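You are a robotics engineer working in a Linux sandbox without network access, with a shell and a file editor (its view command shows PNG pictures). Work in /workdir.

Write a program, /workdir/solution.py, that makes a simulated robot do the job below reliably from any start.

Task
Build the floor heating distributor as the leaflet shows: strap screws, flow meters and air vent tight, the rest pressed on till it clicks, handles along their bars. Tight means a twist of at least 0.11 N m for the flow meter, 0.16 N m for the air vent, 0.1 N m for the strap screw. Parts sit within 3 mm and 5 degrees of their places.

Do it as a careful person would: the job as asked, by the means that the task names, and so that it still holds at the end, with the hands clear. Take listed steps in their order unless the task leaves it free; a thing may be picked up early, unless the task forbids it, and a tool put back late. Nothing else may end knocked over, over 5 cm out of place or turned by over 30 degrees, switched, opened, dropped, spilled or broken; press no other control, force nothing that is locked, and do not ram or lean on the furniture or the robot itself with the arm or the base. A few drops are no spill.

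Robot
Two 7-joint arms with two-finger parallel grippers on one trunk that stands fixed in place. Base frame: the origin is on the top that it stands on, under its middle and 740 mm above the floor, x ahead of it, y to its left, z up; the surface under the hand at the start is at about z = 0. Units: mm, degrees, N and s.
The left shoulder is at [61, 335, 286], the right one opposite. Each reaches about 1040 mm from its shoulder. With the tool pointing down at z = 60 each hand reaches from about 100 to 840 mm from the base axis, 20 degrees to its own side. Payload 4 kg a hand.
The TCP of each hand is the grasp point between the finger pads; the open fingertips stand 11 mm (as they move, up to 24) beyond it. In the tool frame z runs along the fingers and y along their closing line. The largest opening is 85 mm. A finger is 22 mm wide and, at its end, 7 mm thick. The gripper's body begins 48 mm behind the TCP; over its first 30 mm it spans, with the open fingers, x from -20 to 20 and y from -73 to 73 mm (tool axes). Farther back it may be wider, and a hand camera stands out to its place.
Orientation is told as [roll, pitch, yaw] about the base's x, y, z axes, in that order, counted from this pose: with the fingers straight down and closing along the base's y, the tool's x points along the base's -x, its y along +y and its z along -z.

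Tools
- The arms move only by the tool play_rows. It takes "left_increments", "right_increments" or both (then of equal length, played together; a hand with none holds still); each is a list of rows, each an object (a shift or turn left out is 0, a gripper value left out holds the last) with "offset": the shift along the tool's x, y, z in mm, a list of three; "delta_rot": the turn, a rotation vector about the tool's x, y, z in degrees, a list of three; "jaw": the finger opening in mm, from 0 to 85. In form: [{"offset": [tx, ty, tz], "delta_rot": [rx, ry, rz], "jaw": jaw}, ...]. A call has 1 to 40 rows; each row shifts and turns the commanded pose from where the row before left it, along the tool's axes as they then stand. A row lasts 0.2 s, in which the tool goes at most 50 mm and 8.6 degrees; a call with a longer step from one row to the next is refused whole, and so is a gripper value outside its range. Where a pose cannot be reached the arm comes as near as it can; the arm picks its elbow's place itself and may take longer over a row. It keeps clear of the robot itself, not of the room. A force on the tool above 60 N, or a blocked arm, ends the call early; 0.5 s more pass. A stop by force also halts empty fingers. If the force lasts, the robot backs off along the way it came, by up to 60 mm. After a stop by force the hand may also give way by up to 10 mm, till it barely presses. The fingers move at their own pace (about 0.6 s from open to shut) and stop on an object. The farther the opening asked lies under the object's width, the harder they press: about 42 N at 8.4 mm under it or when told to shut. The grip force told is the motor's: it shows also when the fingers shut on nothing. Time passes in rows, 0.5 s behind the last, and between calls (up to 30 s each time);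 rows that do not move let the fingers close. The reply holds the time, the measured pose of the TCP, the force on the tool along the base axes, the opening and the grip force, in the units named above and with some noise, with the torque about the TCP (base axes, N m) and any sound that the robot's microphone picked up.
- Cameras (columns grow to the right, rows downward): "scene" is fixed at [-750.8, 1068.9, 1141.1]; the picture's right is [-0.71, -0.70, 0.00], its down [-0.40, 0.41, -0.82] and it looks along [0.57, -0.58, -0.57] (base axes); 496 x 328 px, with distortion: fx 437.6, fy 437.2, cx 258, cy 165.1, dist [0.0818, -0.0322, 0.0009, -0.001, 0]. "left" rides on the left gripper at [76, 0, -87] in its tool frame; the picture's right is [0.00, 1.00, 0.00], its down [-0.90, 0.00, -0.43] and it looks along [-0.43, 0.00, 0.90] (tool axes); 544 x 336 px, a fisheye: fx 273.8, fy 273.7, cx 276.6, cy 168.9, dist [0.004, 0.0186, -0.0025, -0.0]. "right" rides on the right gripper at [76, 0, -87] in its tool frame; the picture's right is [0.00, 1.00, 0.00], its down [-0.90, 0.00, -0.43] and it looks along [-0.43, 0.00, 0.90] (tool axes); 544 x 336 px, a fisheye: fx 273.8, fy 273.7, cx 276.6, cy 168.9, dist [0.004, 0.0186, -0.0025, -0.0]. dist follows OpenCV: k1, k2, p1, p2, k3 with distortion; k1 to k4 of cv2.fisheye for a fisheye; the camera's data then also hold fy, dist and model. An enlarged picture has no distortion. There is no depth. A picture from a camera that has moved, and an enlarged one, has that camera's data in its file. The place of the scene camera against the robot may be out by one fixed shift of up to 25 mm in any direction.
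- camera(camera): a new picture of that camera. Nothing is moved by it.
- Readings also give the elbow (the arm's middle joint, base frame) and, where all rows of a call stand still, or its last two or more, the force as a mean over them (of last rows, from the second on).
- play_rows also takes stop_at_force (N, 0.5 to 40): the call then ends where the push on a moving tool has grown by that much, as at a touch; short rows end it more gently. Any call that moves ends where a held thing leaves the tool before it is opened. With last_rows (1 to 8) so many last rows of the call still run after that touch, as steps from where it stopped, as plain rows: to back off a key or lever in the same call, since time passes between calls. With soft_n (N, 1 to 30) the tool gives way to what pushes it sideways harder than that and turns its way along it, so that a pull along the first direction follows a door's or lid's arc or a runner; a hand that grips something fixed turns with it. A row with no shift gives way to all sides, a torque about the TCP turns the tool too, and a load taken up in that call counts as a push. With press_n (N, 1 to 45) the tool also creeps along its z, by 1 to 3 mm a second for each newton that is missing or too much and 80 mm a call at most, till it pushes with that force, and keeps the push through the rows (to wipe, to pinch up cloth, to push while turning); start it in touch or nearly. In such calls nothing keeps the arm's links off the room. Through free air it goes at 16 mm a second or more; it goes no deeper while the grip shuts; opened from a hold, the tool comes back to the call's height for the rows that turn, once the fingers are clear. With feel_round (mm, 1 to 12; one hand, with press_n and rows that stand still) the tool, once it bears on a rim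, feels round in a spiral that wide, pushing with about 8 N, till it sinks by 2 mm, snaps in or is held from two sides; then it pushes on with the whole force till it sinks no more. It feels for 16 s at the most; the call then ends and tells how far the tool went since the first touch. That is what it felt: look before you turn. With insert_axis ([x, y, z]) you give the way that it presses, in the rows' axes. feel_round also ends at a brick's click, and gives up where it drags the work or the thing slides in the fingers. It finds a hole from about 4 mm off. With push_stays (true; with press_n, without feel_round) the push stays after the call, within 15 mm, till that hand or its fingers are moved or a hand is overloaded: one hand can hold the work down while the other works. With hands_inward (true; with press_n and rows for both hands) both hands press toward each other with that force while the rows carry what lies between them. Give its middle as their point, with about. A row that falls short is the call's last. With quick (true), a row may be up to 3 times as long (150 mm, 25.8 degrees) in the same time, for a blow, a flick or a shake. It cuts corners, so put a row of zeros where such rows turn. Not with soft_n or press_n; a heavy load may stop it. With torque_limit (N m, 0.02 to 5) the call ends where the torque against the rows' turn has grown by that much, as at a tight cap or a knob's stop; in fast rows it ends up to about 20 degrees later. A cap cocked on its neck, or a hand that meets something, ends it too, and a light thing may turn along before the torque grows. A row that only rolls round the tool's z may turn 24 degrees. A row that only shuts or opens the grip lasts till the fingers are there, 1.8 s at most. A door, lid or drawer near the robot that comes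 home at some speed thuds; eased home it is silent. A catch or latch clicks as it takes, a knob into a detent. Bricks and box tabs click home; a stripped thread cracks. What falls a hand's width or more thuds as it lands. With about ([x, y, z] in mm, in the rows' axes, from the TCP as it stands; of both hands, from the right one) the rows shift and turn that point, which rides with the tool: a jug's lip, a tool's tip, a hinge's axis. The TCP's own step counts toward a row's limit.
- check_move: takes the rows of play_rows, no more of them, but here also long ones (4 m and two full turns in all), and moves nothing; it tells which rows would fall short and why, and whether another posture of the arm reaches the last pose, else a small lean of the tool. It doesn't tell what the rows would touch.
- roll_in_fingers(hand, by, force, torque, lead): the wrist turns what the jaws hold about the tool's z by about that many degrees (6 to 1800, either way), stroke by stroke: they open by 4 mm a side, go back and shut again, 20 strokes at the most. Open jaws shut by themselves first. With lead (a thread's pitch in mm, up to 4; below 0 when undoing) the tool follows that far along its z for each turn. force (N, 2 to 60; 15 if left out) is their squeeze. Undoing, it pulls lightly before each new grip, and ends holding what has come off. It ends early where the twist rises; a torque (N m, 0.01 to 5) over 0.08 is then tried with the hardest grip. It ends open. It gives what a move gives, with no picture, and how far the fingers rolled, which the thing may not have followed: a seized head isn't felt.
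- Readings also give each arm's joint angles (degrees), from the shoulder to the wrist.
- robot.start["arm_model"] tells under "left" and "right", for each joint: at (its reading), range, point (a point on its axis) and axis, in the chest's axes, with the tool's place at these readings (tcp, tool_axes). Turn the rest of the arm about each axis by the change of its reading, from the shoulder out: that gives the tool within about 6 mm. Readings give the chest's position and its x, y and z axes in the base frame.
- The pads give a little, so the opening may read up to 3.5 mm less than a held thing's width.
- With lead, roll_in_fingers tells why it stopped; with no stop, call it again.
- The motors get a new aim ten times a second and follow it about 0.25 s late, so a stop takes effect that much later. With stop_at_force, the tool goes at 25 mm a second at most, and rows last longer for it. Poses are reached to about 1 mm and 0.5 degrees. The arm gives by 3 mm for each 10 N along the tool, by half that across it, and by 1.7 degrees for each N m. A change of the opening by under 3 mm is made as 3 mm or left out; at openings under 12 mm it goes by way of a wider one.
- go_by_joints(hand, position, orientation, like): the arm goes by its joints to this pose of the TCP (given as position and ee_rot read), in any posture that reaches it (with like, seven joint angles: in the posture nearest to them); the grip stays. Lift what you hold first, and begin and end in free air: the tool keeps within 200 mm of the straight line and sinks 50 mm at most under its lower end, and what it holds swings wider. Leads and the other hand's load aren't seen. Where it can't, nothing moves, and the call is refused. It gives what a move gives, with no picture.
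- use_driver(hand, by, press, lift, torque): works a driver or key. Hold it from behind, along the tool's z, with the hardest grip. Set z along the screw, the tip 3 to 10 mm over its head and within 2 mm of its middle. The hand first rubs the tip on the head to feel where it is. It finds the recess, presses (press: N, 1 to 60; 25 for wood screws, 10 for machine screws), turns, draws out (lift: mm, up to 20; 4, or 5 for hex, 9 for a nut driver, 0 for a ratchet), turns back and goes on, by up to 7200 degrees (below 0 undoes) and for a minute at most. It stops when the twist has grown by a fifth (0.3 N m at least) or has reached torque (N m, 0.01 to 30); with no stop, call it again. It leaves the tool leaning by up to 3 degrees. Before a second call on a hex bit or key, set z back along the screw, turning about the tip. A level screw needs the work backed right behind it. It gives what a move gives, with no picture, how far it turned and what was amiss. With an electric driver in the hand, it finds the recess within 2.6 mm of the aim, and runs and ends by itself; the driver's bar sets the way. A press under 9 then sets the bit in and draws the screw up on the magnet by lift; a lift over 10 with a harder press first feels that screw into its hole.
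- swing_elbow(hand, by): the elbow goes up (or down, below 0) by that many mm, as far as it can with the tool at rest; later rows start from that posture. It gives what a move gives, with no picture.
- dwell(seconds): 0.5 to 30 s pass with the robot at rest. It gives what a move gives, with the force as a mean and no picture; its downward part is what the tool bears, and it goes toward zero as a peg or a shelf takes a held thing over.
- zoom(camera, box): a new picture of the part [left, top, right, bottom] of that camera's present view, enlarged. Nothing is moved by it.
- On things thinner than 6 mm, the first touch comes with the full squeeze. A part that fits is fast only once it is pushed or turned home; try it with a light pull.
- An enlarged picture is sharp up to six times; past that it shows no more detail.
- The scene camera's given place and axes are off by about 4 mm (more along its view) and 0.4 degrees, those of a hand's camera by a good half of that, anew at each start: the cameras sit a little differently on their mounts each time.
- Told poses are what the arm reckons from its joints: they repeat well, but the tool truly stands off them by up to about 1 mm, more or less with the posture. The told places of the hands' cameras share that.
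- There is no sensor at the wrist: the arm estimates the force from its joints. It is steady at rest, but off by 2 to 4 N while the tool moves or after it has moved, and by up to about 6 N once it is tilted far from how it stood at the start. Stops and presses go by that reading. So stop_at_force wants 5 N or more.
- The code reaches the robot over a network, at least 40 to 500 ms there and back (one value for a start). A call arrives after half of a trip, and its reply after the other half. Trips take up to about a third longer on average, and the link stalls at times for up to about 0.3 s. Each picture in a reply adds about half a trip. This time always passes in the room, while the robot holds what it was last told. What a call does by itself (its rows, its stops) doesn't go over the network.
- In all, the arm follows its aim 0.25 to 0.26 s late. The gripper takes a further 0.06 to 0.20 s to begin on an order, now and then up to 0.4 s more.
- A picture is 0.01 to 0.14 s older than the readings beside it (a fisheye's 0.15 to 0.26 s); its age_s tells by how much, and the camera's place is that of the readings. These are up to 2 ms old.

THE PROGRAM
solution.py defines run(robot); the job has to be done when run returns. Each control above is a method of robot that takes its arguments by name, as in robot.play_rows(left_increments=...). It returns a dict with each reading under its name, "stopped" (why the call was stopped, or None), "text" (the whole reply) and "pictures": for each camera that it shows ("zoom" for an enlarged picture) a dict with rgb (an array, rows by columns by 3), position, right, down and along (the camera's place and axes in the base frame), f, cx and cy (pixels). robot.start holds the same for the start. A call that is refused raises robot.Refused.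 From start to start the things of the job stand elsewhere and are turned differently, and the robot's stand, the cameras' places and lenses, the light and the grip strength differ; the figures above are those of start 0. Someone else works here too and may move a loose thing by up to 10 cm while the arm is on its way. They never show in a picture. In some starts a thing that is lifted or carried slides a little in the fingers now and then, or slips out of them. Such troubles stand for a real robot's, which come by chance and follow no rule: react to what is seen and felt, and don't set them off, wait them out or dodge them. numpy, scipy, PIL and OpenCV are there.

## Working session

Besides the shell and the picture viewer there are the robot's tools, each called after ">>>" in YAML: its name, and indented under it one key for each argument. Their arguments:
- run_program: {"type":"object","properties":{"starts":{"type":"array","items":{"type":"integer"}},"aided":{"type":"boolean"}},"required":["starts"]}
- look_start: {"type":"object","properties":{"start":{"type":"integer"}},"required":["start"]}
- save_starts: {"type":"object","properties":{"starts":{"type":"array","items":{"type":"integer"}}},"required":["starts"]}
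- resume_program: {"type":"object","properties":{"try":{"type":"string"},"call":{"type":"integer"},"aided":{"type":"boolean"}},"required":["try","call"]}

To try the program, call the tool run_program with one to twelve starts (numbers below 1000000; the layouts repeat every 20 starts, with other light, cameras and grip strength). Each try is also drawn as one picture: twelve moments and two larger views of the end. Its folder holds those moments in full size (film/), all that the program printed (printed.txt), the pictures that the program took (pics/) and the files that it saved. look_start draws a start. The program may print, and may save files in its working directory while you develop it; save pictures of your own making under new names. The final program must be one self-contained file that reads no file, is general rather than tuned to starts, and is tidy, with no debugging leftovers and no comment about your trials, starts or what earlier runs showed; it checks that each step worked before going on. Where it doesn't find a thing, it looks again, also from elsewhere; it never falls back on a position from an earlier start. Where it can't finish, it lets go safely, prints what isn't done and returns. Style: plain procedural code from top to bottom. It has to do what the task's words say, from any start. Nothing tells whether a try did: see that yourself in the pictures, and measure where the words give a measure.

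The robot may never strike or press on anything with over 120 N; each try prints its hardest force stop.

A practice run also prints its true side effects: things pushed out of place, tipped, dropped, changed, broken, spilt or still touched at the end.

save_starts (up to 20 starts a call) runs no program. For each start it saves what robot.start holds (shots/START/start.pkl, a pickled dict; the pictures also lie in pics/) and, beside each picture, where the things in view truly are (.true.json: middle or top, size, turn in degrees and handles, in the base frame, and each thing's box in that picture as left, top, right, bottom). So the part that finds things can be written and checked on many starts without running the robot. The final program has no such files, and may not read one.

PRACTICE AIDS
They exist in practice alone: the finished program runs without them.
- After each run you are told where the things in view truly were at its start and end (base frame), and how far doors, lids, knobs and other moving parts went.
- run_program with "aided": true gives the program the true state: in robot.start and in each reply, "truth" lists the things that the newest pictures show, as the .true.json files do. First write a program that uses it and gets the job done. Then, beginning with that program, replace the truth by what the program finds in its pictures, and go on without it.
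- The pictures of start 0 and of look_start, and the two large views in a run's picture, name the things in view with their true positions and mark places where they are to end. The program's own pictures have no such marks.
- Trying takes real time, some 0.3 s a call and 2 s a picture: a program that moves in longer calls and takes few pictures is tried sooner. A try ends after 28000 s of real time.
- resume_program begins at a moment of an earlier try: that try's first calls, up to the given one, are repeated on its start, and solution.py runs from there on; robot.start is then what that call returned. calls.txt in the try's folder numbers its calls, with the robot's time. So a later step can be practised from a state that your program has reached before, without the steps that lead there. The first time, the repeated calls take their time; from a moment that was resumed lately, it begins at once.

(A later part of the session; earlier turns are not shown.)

View /workdir/tmp/a.png

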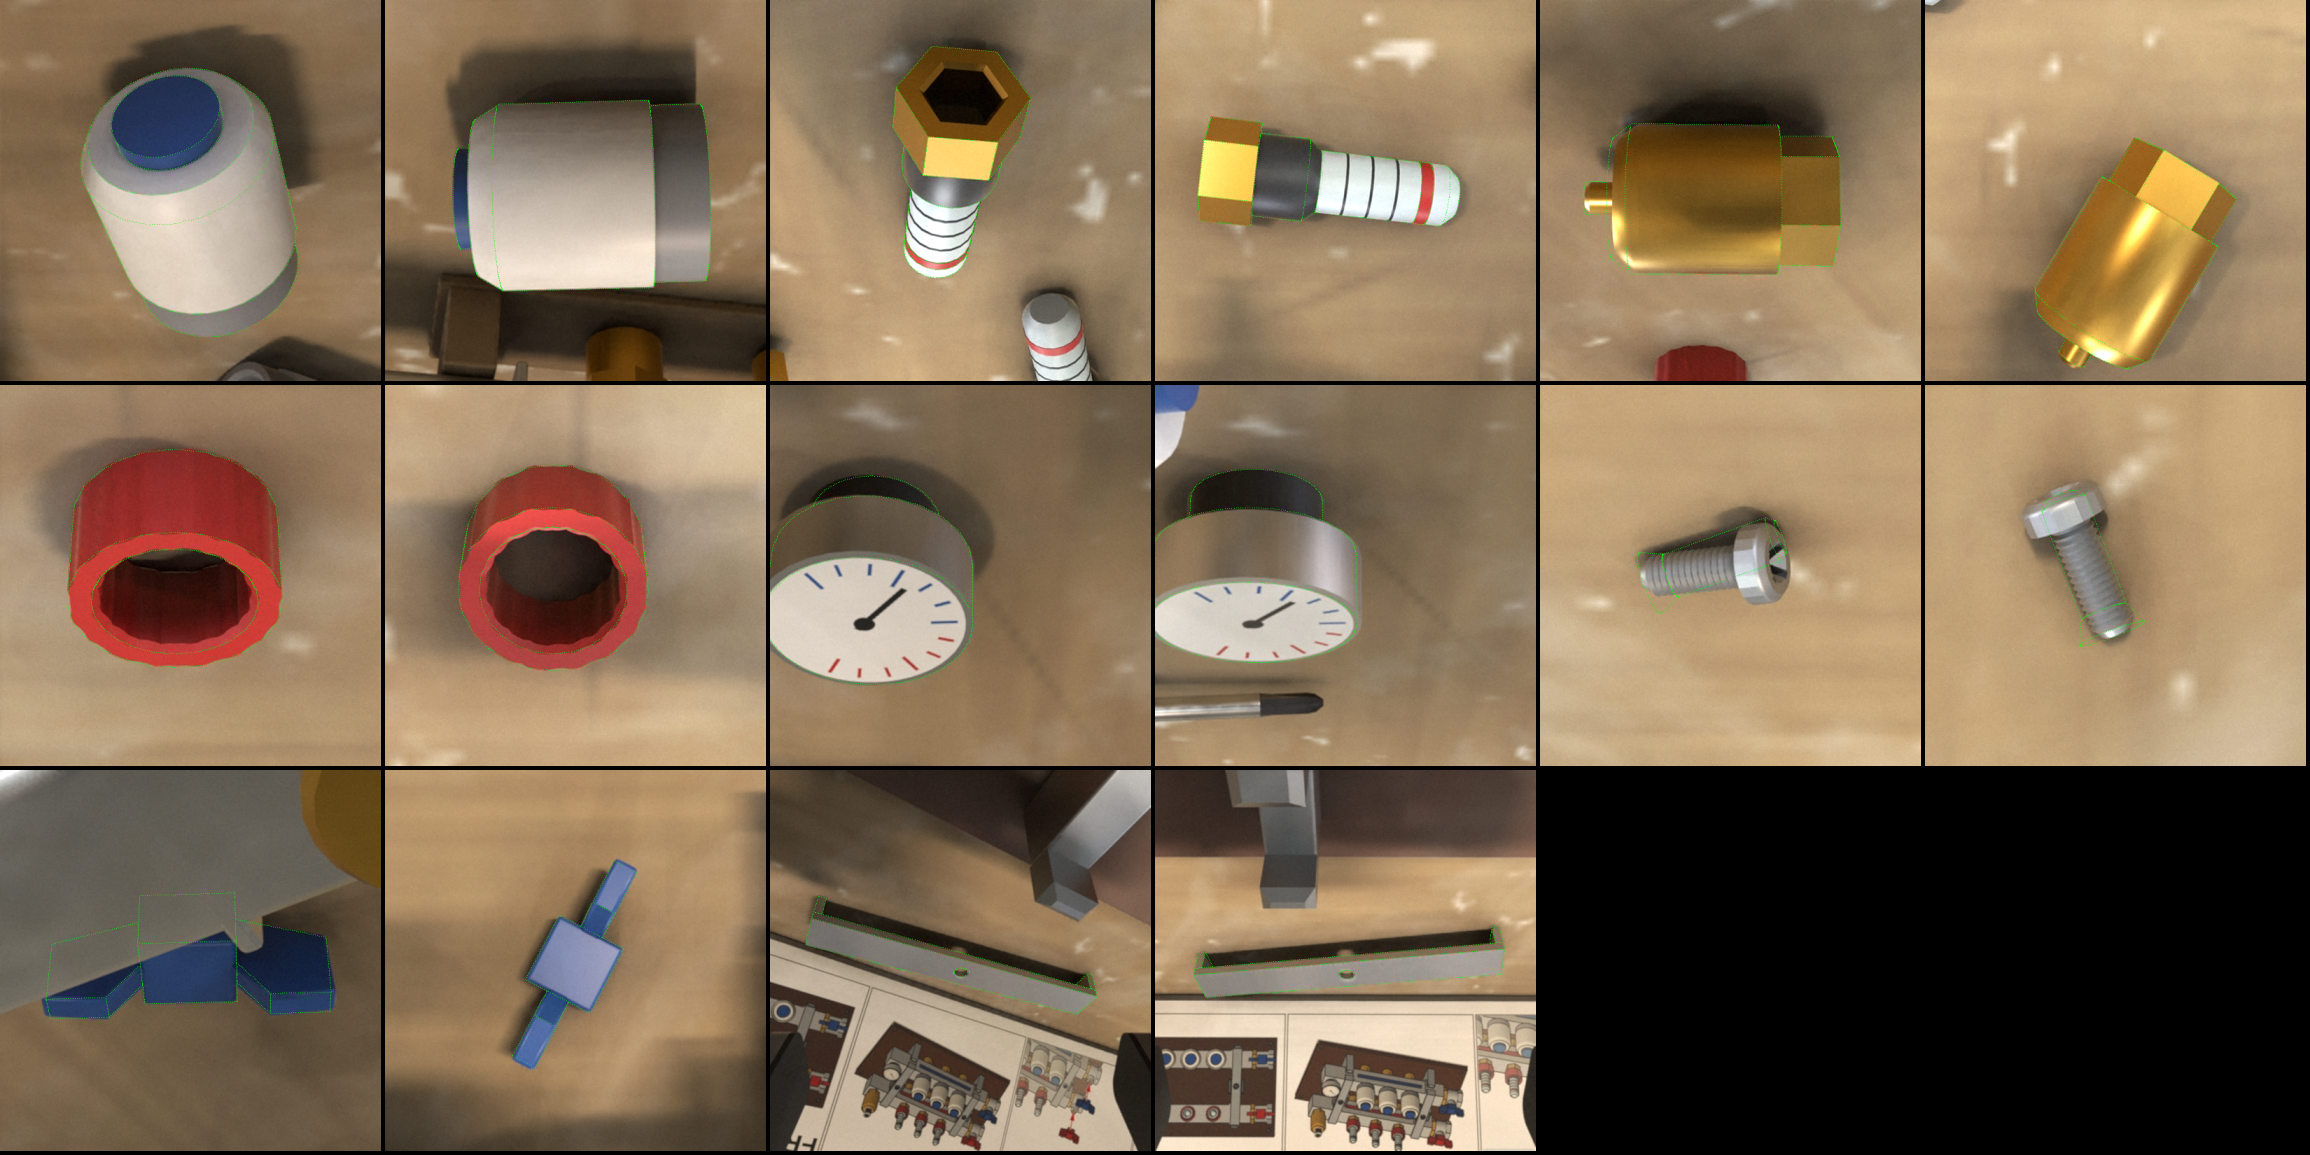

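```bash
cd /workdir && ls -la . src tmp runs && cat src/a_geom.py
```

```text
.:
total 92
drwxr-xr-x  8 agent agent  4096 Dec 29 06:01 .
drwxr-xr-x 22 root  root   4096 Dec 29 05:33 ..
-rw-r--r--  1 agent agent  1764 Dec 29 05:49 dev.py
-rw-r--r--  1 agent agent  3491 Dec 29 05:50 dv.py
-rw-r--r--  1 agent agent  2337 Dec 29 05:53 lib0.py
-rw-r--r--  1 agent agent   751 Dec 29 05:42 mont.py
drwxr-xr-x  2 agent agent  4096 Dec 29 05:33 pics
drwxr-xr-x 12 agent agent  4096 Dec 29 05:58 runs
drwxr-xr-x 22 agent agent  4096 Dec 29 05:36 shots
-rw-r--r--  1 agent agent 19433 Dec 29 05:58 solution.py
drwxr-xr-x  2 agent agent  4096 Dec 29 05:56 src
drwxr-xr-x  3 agent agent  4096 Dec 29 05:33 start0
-rw-r--r--  1 agent agent  1348 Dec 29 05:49 t_cal.py
-rw-r--r--  1 agent agent  3782 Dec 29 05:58 t_run.py
-rw-r--r--  1 agent agent  1141 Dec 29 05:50 t_shape1.py
-rw-r--r--  1 agent agent  1953 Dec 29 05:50 t_shape2.py
-rw-r--r--  1 agent agent  2998 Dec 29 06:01 t_shape3.py
drwxr-xr-x  2 agent agent  4096 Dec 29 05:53 tmp

runs:
total 48
drwxr-xr-x 12 agent agent 4096 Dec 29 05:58 .
drwxr-xr-x  8 agent agent 4096 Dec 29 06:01 ..
drwxr-xr-x  3 agent agent 4096 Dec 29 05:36 002_start1
drwxr-xr-x  4 agent agent 4096 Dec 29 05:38 003_start0
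drwxr-xr-x  4 agent agent 4096 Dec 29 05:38 004_start0
drwxr-xr-x  4 agent agent 4096 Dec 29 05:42 005_start0
drwxr-xr-x  4 agent agent 4096 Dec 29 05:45 006_start0
drwxr-xr-x  4 agent agent 4096 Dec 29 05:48 007_start0
drwxr-xr-x  4 agent agent 4096 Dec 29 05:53 008_start0
drwxr-xr-x  4 agent agent 4096 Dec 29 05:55 009_start0
drwxr-xr-x  4 agent agent 4096 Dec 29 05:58 010_start0
drwxr-xr-x  4 agent agent 4096 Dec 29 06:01 011_start0

src:
total 28
drwxr-xr-x 2 agent agent 4096 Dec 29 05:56 .
drwxr-xr-x 8 agent agent 4096 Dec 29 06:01 ..
-rw-r--r-- 1 agent agent    0 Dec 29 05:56 a0_head.py
-rw-r--r-- 1 agent agent 4157 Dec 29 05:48 a_geom.py
-rw-r--r-- 1 agent agent 5988 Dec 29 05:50 b_fit.py
-rw-r--r-- 1 agent agent 3911 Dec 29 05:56 c_arm.py

tmp:
total 10616
drwxr-xr-x 2 agent agent    4096 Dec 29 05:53 .
drwxr-xr-x 8 agent agent    4096 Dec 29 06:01 ..
-rw-r--r-- 1 agent agent 3023691 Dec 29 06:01 a.png
-rw-r--r-- 1 agent agent 2466816 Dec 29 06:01 b.png
-rw-r--r-- 1 agent agent 5359992 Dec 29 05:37 scenes.png
-rw-r--r-- 1 agent agent     533 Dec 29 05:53 tail.py
import itertools

import cv2
import numpy as np
from scipy.spatial import ConvexHull
from scipy.spatial.transform import Rotation

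X, Y, Z = np.eye(3)


# ---------------------------------------------------------------- poses (4 x 4 matrices, mm)

def unit(v):
    return v / np.maximum(np.linalg.norm(v, axis=-1, keepdims=True), 1e-9)


def shift(x=0.0, y=0.0, z=0.0):
    pose = np.eye(4)
    pose[:3, 3] = x, y, z
    return pose


def turn(axis, degrees):
    pose = np.eye(4)
    pose[:3, :3] = Rotation.from_rotvec(np.multiply(axis, degrees), degrees=True).as_matrix()
    return pose


def apply(pose, points):
    return np.asarray(points, float) @ pose[:3, :3].T + pose[:3, 3]


def inverse(pose):
    return np.linalg.inv(pose)


def rotvec(matrix):
    return Rotation.from_matrix(matrix[:3, :3]).as_rotvec(degrees=True)


def angle_between(a, b):
    return np.degrees(np.arccos(np.clip(unit(a) @ unit(b), -1, 1)))


def heading(v):
    return np.degrees(np.arctan2(v[1], v[0]))


def wrap(degrees, period=360):
    return (degrees + period / 2) % period - period / 2


# ---------------------------------------------------------------- shapes, as lists of convex pieces

def piece(points, colour):
    """A convex piece: its corners, its planes, and its edges with the normals of the two faces."""
    points = np.asarray(points, float)
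    hull = ConvexHull(points)
    edges = []
    for face, corners in enumerate(hull.simplices):
        for k, other in enumerate(hull.neighbors[face]):
            normals = hull.equations[[face, other], :3]
            if face < other and normals[0] @ normals[1] < 0.9999:
                edges.append([*points[np.delete(corners, k)], *normals])
    return {'corners': points[hull.vertices], 'planes': np.unique(hull.equations.round(5), axis=0),
            'edges': np.array(edges), 'colour': colour}


def box(xs, ys, zs, colour, bevel=None):
    """A box; a bevel (inset, rise) adds a narrowing top."""
    points = list(itertools.product(xs, ys, zs))
    if bevel:
        inset = np.array([bevel[0], -bevel[0]])
        points += itertools.product(np.sort(xs) + inset, np.sort(ys) + inset, [max(zs) + bevel[1]])
    return piece(points, colour)


def lathe(profile, colour, sides=24, at=np.eye(4)):
    """A body turned about z from (z, radius) pairs; six sides make a hexagon."""
    angles = np.arange(sides) * 2 * np.pi / sides
    return piece(apply(at, [(r * np.cos(a), r * np.sin(a), z) for z, r in profile for a in angles]), colour)


def disc(radius, z, colour, at=np.eye(4)):
    return lathe([(z - 0.02, radius), (z + 0.02, radius)], colour, at=at)


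def moved(shape, pose):
    return [piece(apply(pose, p['corners']), p['colour']) for p in shape]


def hidden(shape, points, eye):
    """Which of the points a shape hides from the eye (all in the shape's frame)."""
    rays = points - eye
    length = np.linalg.norm(rays, axis=1)
    out = np.zeros(len(points), bool)
    for p in shape:
        height = p['planes'][:, :3] @ eye + p['planes'][:, 3] + 0.01
        slope = rays @ p['planes'][:, :3].T
        cross = -height / np.where(np.abs(slope) < 1e-9, 1e-9, slope)
        enter = np.where(slope < 0, cross, 0).max(1)
        leave = np.where(slope >= 0, cross, 9).min(1)
        out |= (np.minimum(leave, 1) - enter) * length > (0.01 if len(p['planes']) and p['colour'] == 'hole' else 0.25)
    return out


def outline(shape, eye, spacing):
    """Points on the edges that the eye sees, with the edges' directions (in the shape's frame)."""
    a, b, n1, n2 = np.concatenate([p['edges'] for p in shape]).transpose(1, 0, 2)
    view = unit(eye - (a + b) / 2)
    face1, face2 = (n1 * view).sum(1), (n2 * view).sum(1)
    crease = ((n1 * n2).sum(1) < 0.87) & (np.minimum(face1, face2) > 0.12)
    keep = crease | ((face1 > 0) != (face2 > 0))
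    a, b = a[keep], b[keep]
    ends = np.r_[0, np.cumsum(np.linalg.norm(b - a, axis=1))]
    along = np.arange(spacing / 2, ends[-1], spacing)
    k = np.searchsorted(ends, along) - 1
    way = unit(b - a)[k]
    points = a[k] + way * (along - ends[k])[:, None]
    seen = ~hidden(shape, points, eye)
    return points[seen], way[seen]
```

```bash
cd /workdir && cat src/b_fit.py src/c_arm.py t_run.py
```

```text
# ---------------------------------------------------------------- pictures and fitting shapes to them

def project(view, points):
    """Pixels of base-frame points in an enlarged picture."""
    q = apply(inverse(view['pose']), points)
    return view['centre'] + view['f'] * q[..., :2] / np.maximum(q[..., 2:], 1.0)


def on_plane(view, pixels, z):
    """Where the rays through these pixels meet the level z."""
    rays = np.c_[(np.atleast_2d(pixels) - view['centre']) / view['f'], np.ones(len(np.atleast_2d(pixels)))]
    rays = rays @ view['pose'][:3, :3].T
    eye = view['pose'][:3, 3]
    return eye + rays * ((z - eye[2]) / np.minimum(rays[:, 2], -0.05))[:, None]


def sample(image, pixels, outside=0):
    """The image's values at pixels of any array shape."""
    flat = pixels.reshape(-1, 2).astype(np.float32)
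    rows = -(-len(flat) // 4096) or 1
    grid = np.resize(flat, (rows, 4096, 2)) if len(flat) else np.zeros((1, 4096, 2), np.float32)
    values = cv2.remap(image, grid, None, cv2.INTER_LINEAR, borderValue=(outside,) * 4)
    return values.reshape(-1, *image.shape[2:])[:len(flat)].reshape(pixels.shape[:-1] + image.shape[2:])


def gradients(rgb):
    """Gradients of the logarithms of brightness and of two colour ratios; colour counts more than shade."""
    r, g, b = np.log(cv2.GaussianBlur(rgb.astype(np.float32), (0, 0), 1.1) + 14).transpose(2, 0, 1)
    planes = np.dstack([(r + g + b) / 3, 1.8 * (r - g), 1.8 * (g - b)])
    return [cv2.Sobel(planes, -1, dx, 1 - dx, scale=0.125) for dx in (1, 0)]


def edge_search(view, shape, pose, reach, count):
    """For points on the shape's outline: the picture's strongest edges across it, within reach (mm)."""
    eye = apply(inverse(pose), view['pose'][:3, 3])
    corners = np.concatenate([p['corners'] for p in shape])
    scale = view['f'] / np.linalg.norm(corners.mean(0) - eye)
    points, way = outline(shape, eye, max(2.5 / scale, np.ptp(corners, axis=0).sum() * 4 / count))
    points, way = apply(pose, points), way @ pose[:3, :3].T
    pixels = project(view, points)
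    tangent = project(view, points + 0.1 * way) - pixels
    free = (sample(view['free'], pixels) > 0.99) & (np.linalg.norm(tangent, axis=1) > 0.02 * scale)
    share = free.mean() if len(free) else 0.0
    points, pixels, tangent = points[free], pixels[free], unit(tangent[free])
    normal = tangent[:, ::-1] * [1, -1]
    steps = np.arange(-int(reach * scale) - 3, int(reach * scale) + 4)
    line = pixels[:, None] + steps[:, None] * normal[:, None]
    gx, gy = (sample(g, line) for g in view['gradients'])
    across = np.linalg.norm(gx * normal[:, None, :1] + gy * normal[:, None, 1:], axis=2)
    along = np.linalg.norm(gx * tangent[:, None, :1] + gy * tangent[:, None, 1:], axis=2)
    before, here, after = across[:, :-2], across[:, 1:-1], across[:, 2:]
    power = np.maximum(here - 1.5 * along[:, 1:-1], 0) * (here >= before) * (here > after)
    offset = steps[1:-1] + 0.5 * (before - after) / np.minimum(before - 2 * here + after, -1e-6)
    best = np.argsort(-power, axis=1)[:, :5]
    power, offset = np.take_along_axis(power, best, 1), np.take_along_axis(offset, best, 1)
    return {'points': points, 'pixels': pixels, 'normal': normal, 'scale': scale, 'share': share,
            'offset': np.clip(offset, steps[0], steps[-1]), 'strength': power ** 2 / (power ** 2 + 0.035 ** 2)}


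def twisted(frame, twist):
    """The base-frame motion that shifts by twist[:3] and turns by twist[3:] (degrees) in this frame."""
    return frame @ shift(*twist[:3]) @ turn(twist[3:], 1) @ inverse(frame)


def solve_edges(found, slopes, reach, stiffness):
    """The change of the unknowns that lays most outline points on edges, sought with a narrowing window."""
    offset = np.concatenate([f['offset'] / f['scale'] for f in found])
    strength = np.concatenate([f['strength'] for f in found])
    pixel = np.concatenate([np.full(len(f['offset']), 1 / f['scale']) for f in found])
    slopes = np.concatenate(slopes)
    change = np.zeros(slopes.shape[1])
    for width in reach * np.geomspace(0.6, 0.15, 9):
        miss = offset - (slopes @ change)[:, None]
        pull = strength * np.exp(-0.5 * (miss / np.maximum(width, 0.8 * pixel)[:, None]) ** 2)
        pull /= pull.sum(1, keepdims=True) + 0.25
        normal_matrix = slopes.T @ (slopes * pull.sum(1)[:, None]) + np.diag(stiffness)
        change += np.linalg.solve(normal_matrix, slopes.T @ (pull * miss).sum(1) - stiffness * change)
    return change


def edge_slopes(view, found, motions):
    """How far (mm) each small motion carries the outline points across their edges."""
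    return np.stack([((project(view, apply(m, found['points'])) - found['pixels']) * found['normal']).sum(1)
                     for m in motions], axis=1) / found['scale']


def edge_score(found):
    """The share of outline points that lie on an edge."""
    hits = [(f['strength'] * (np.abs(f['offset']) < max(1.6, 0.45 * f['scale']))).max(1, initial=0) for f in found]
    return np.concatenate(hits).sum() / max(sum(map(len, hits)), 20)


def fit(views, shape, pose, free, reaches=(4, 2, 1), axes=np.eye(4), count=400):
    """Moves a shape till its outline lies on the views' edges; returns its pose and the score.

    free lists what may change: 0 to 2 are shifts along, 3 to 5 turns about the given axes."""
    for reach in reaches:
        frame = shift(*apply(pose, np.concatenate([p['corners'] for p in shape]).mean(0)))
        frame[:3, :3] = axes[:3, :3]
        motions = [twisted(frame, 0.1 * np.eye(6)[k]) for k in free]
        found = [edge_search(view, shape, pose, reach, count) for view in views]
        slopes = [10 * edge_slopes(view, f, motions) for view, f in zip(views, found)]
        twist = np.zeros(6)
        twist[list(free)] = solve_edges(found, slopes, reach, np.where(np.array(free) < 3, 0.3, 0.02))
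        pose = twisted(frame, twist) @ pose
    return pose, edge_score([edge_search(view, shape, pose, 0.6, count) for view in views])


# ---------------------------------------------------------------- the arms' kinematics

def arm_pose(hand, joints):
    """The tool's pose at these joint angles, and each joint's point and axis."""
    model = STATE['model'][hand]
    pose, points, axes = shift(*STATE['chest']), [], []
    for point, axis, angle in zip(model['point'], model['axis'], np.radians(joints - model['at'])):
        points.append(pose[:3, :3] @ point + pose[:3, 3])
        axes.append(pose[:3, :3] @ axis)
        step = np.eye(4)
        step[:3, :3] = cv2.Rodrigues(axis * angle)[0]
        step[:3, 3] = point - step[:3, :3] @ point
        pose = pose @ step
    return pose @ model['tool'], np.array(points), np.array(axes)


def follow(hand, joints, goal, steps=3, weights=np.ones(7)):
    """The joint angles that reach the goal with the least change, or None."""
    for _ in range(steps):
        pose, points, axes = arm_pose(hand, joints)
        error = np.r_[(goal[:3, 3] - pose[:3, 3]) / 300, cv2.Rodrigues(goal[:3, :3] @ pose[:3, :3].T)[0].ravel()]
        if np.linalg.norm(error) < 0.002:
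            return joints
        jacobian = np.r_[np.cross(axes, pose[:3, 3] - points).T / 300, axes.T] * weights
        change = weights * (jacobian.T @ np.linalg.solve(jacobian @ jacobian.T + 1e-3 * np.eye(6), error))
        joints = joints + np.degrees(change) * min(1, 0.6 / np.abs(change).max())
    return joints if np.linalg.norm(error) < 0.02 else None


def joint_room(hand, joints):
    """Degrees left to the nearest joint limit; the elbow needs least."""
    low, high = STATE['model'][hand]['range'].T
    return (np.minimum(joints - low, high - joints) * [1, 1, 1, 3, 1.5, 1.5, 0.7]).min()


def postures(hand, goal):
    """Elbow-up postures that reach the goal clear of the joint limits, the plainest first."""
    shoulder = STATE['chest'] + STATE['model'][hand]['point'][1]
    reach = apply(goal, [0, 0, -WRIST]) - shoulder
    span = np.linalg.norm(reach)
    if not 255 < span < 722:
        return
    elbow = 180 - np.degrees(np.arccos((UPPER_ARM ** 2 + FOREARM ** 2 - span ** 2) / (2 * UPPER_ARM * FOREARM)))
    lean = angle_between(reach, Z) - np.degrees(np.arcsin(FOREARM * np.sin(np.radians(elbow)) / span))
    for swivel, (roll, bend) in itertools.product((0, 35, -35), ((0, 50), (0, -50), (90, 50), (-90, 50))):
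        joints = np.array([-SIDE[hand] * heading(reach), lean, swivel, elbow, roll, bend, 0.0])
        pose, _, axes = arm_pose(hand, joints)
        joints[6] = rotvec(goal @ inverse(pose)) @ axes[6]
        joints = follow(hand, joints, goal, 25, np.array([1, 1, 0, 1, 1, 1, 1.0]))
        if joints is not None:
            joints = wrap(joints)
            if joint_room(hand, joints) > 10 and abs(joints[4]) < 125 and abs(joints[1]) < 95:
                yield joints


def between(start, goal, extra_turn=0, step=40.0, turn_step=8.0):
    """Poses along the straight way; the tool spins about its own z, by extra_turn more if asked."""
    tip = np.cross(start[:3, 2], goal[:3, 2])
    tip = unit(tip) * angle_between(start[:3, 2], goal[:3, 2])
    spin = rotvec(inverse(turn(tip, 1) @ start) @ goal)[2] + extra_turn
    way = goal[:3, 3] - start[:3, 3]
    count = int(max(np.linalg.norm(way) / step, np.hypot(np.linalg.norm(tip), spin) / turn_step)) + 1
    poses = []
    for share in np.arange(1, count + 1) / count:
        poses.append(turn(tip, share) @ start @ turn(Z, spin * share))
        poses[-1][:3, 3] = start[:3, 3] + way * share
    return poses


def rehearse(hand, joints, poses, room=6):
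    """The joint angles along these poses, or None where a joint would come near its limit."""
    least, track = min(room, joint_room(hand, joints) - 1), []
    for pose in poses:
        joints = follow(hand, joints, pose, 6)
        if joints is None or joint_room(hand, joints) < least:
            return None
        track.append(joints)
    return track
HANDS=('left','right'); SIDE={'left':1,'right':-1}; UPPER_ARM,FOREARM,WRIST=421.,314.5,309.5
STATE={}
DOWN=np.diag([-1.,1,-1,1])
def told(hand):
    r=STATE['reading']; T=np.eye(4); T[:3,:3]=Rotation.from_euler('xyz',r[hand+'_ee_rot'],degrees=True).as_matrix(); T=T@DOWN; T[:3,3]=r[hand+'_position']; return T
def joints_of(h): return np.array(STATE['reading'][h+'_joint angles'],float)
def setup(robot):
    STATE['robot']=robot; STATE['reading']=r=robot.start; STATE['chest']=np.array(r['chest position']); STATE['model']={}
    for h in HANDS:
        m={k:np.array(v,float) for k,v in r['arm_model'][h].items()}; m['axis']=unit(m['axis']); m['tool']=shift(*m['tcp']); m['tool'][:3,:3]=Rotation.from_matrix(m['tool_axes'].T).as_matrix(); STATE['model'][h]=m
    STATE['aim']={h:told(h) for h in HANDS}
def play(h,poses,jaw=None,**kw):
    rows=[];last=STATE['aim'][h]
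    for p in poses:
        d=inverse(last)@p; rows.append({'offset':d[:3,3].tolist(),'delta_rot':rotvec(d).tolist(),**({} if jaw is None else {'jaw':jaw})}); last=p
    for i in range(0,len(rows),40): STATE['reading']=STATE['robot'].play_rows(**{h+'_increments':rows[i:i+40]},**kw)
    STATE['aim'][h]=last
    if STATE['reading']['stopped']: STATE['aim'][h]=told(h)
    return STATE['reading']
def by_joints(h,goal,q):
    e=Rotation.from_matrix((goal@DOWN)[:3,:3]).as_euler('xyz',degrees=True)
    STATE['reading']=STATE['robot'].go_by_joints(hand=h,position=goal[:3,3].tolist(),orientation=e.tolist(),like=[float(x) for x in q])
    STATE['aim'][h]=goal
def T(x,y,z,yaw=0,pitch=0): return shift(x,y,z)@turn(Z,yaw)@turn(Y,pitch)@DOWN
def go(h,goal,jaw=None,v=True):
    q0=joints_of(h); t0=STATE['reading']['time']
    best=None
    for ex in (0,360,-360):
        ps=between(STATE['aim'][h],goal,ex); tr=rehearse(h,q0,ps)
        if tr is not None: best=(ps,tr); break
    if best:
        play(h,best[0],jaw); pred=best[1][-1]
    else:
        pred=next(postures(h,goal),None)
        if pred is None: print('no posture',goal[:3,3]); return False
        by_joints(h,goal,pred)
    if v: print(h,'rows' if best else 'joints',round(STATE['reading']['time']-t0,1),'err',(told(h)[:3,3]-goal[:3,3]).round(1),rotvec(inverse(goal)@told(h)).round(1),'q',joints_of(h),'pred',pred.round(0))
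    return True
CAM=np.eye(4); CAM[:3,:3]=Rotation.from_matrix(np.array([[0,1.,0],[-0.9026,0,-0.4305],[-0.4305,0,0.9026]]).T).as_matrix(); CAM[:3,3]=76,0,-87
def jump(h,g):
    q=next(postures(h,g),None)
    if q is None: print('no posture',h,g[:3,3]); return False
    by_joints(h,g,q); return True
def zoom_at(h,P,size):
    q=apply(inverse(told(h)@CAM),P); th=np.arctan2(np.hypot(*q[:2]),q[2]); c=np.array([276.6,168.9])+273.8*th*unit(q[:2])
    w=size/2/np.linalg.norm(q)*273.8
    return STATE['robot'].zoom(camera=h,box=[max(0,c[0]-w),max(0,c[1]-w),min(544,c[0]+w),min(336,c[1]+w)])['pictures']['zoom']
def look(h,P,d,yaw,tilt,sizes):
    g=T(0,0,0,yaw,25.5-tilt); g[:3,3]=np.array(P)-(g@CAM)[:3,2]*d-(g@CAM)[:3,3]
    if next(postures(h,g),None) is None: print('skip',P,yaw); return
    a=STATE['aim'][h]
    if a[2,3]<199: play(h,between(a,shift(0,0,200-a[2,3])@a))
    up=shift(0,0,max(0,200-g[2,3]))@g
    if not jump(h,up): return
    play(h,between(up,g)+[g]*2)
    for s in sizes: zoom_at(h,P,s)
def sh(t,h):
    r=STATE['reading']; print(t,r['time'],r[h+'_position'],r[h+'_ee_rot'],'F',r[h+'_ft_force'],'T',r[h+'_wrist_torque'],'w',r[h+'_grip_width'],r[h+'_gripper_force'],extra())
def extra():
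    return ' | '.join(l for l in STATE['reading']['text'].split('\n') if not l.startswith(('time','left_','right_','chest','left joints','right joints')))
def frame(p,z,y):
    z=unit(np.array(z,float)); y=unit(np.array(y,float)-z*(z@y)); F=np.eye(4); F[:3,:3]=np.array([np.cross(y,z),y,z]).T; F[:3,3]=p; return F
```

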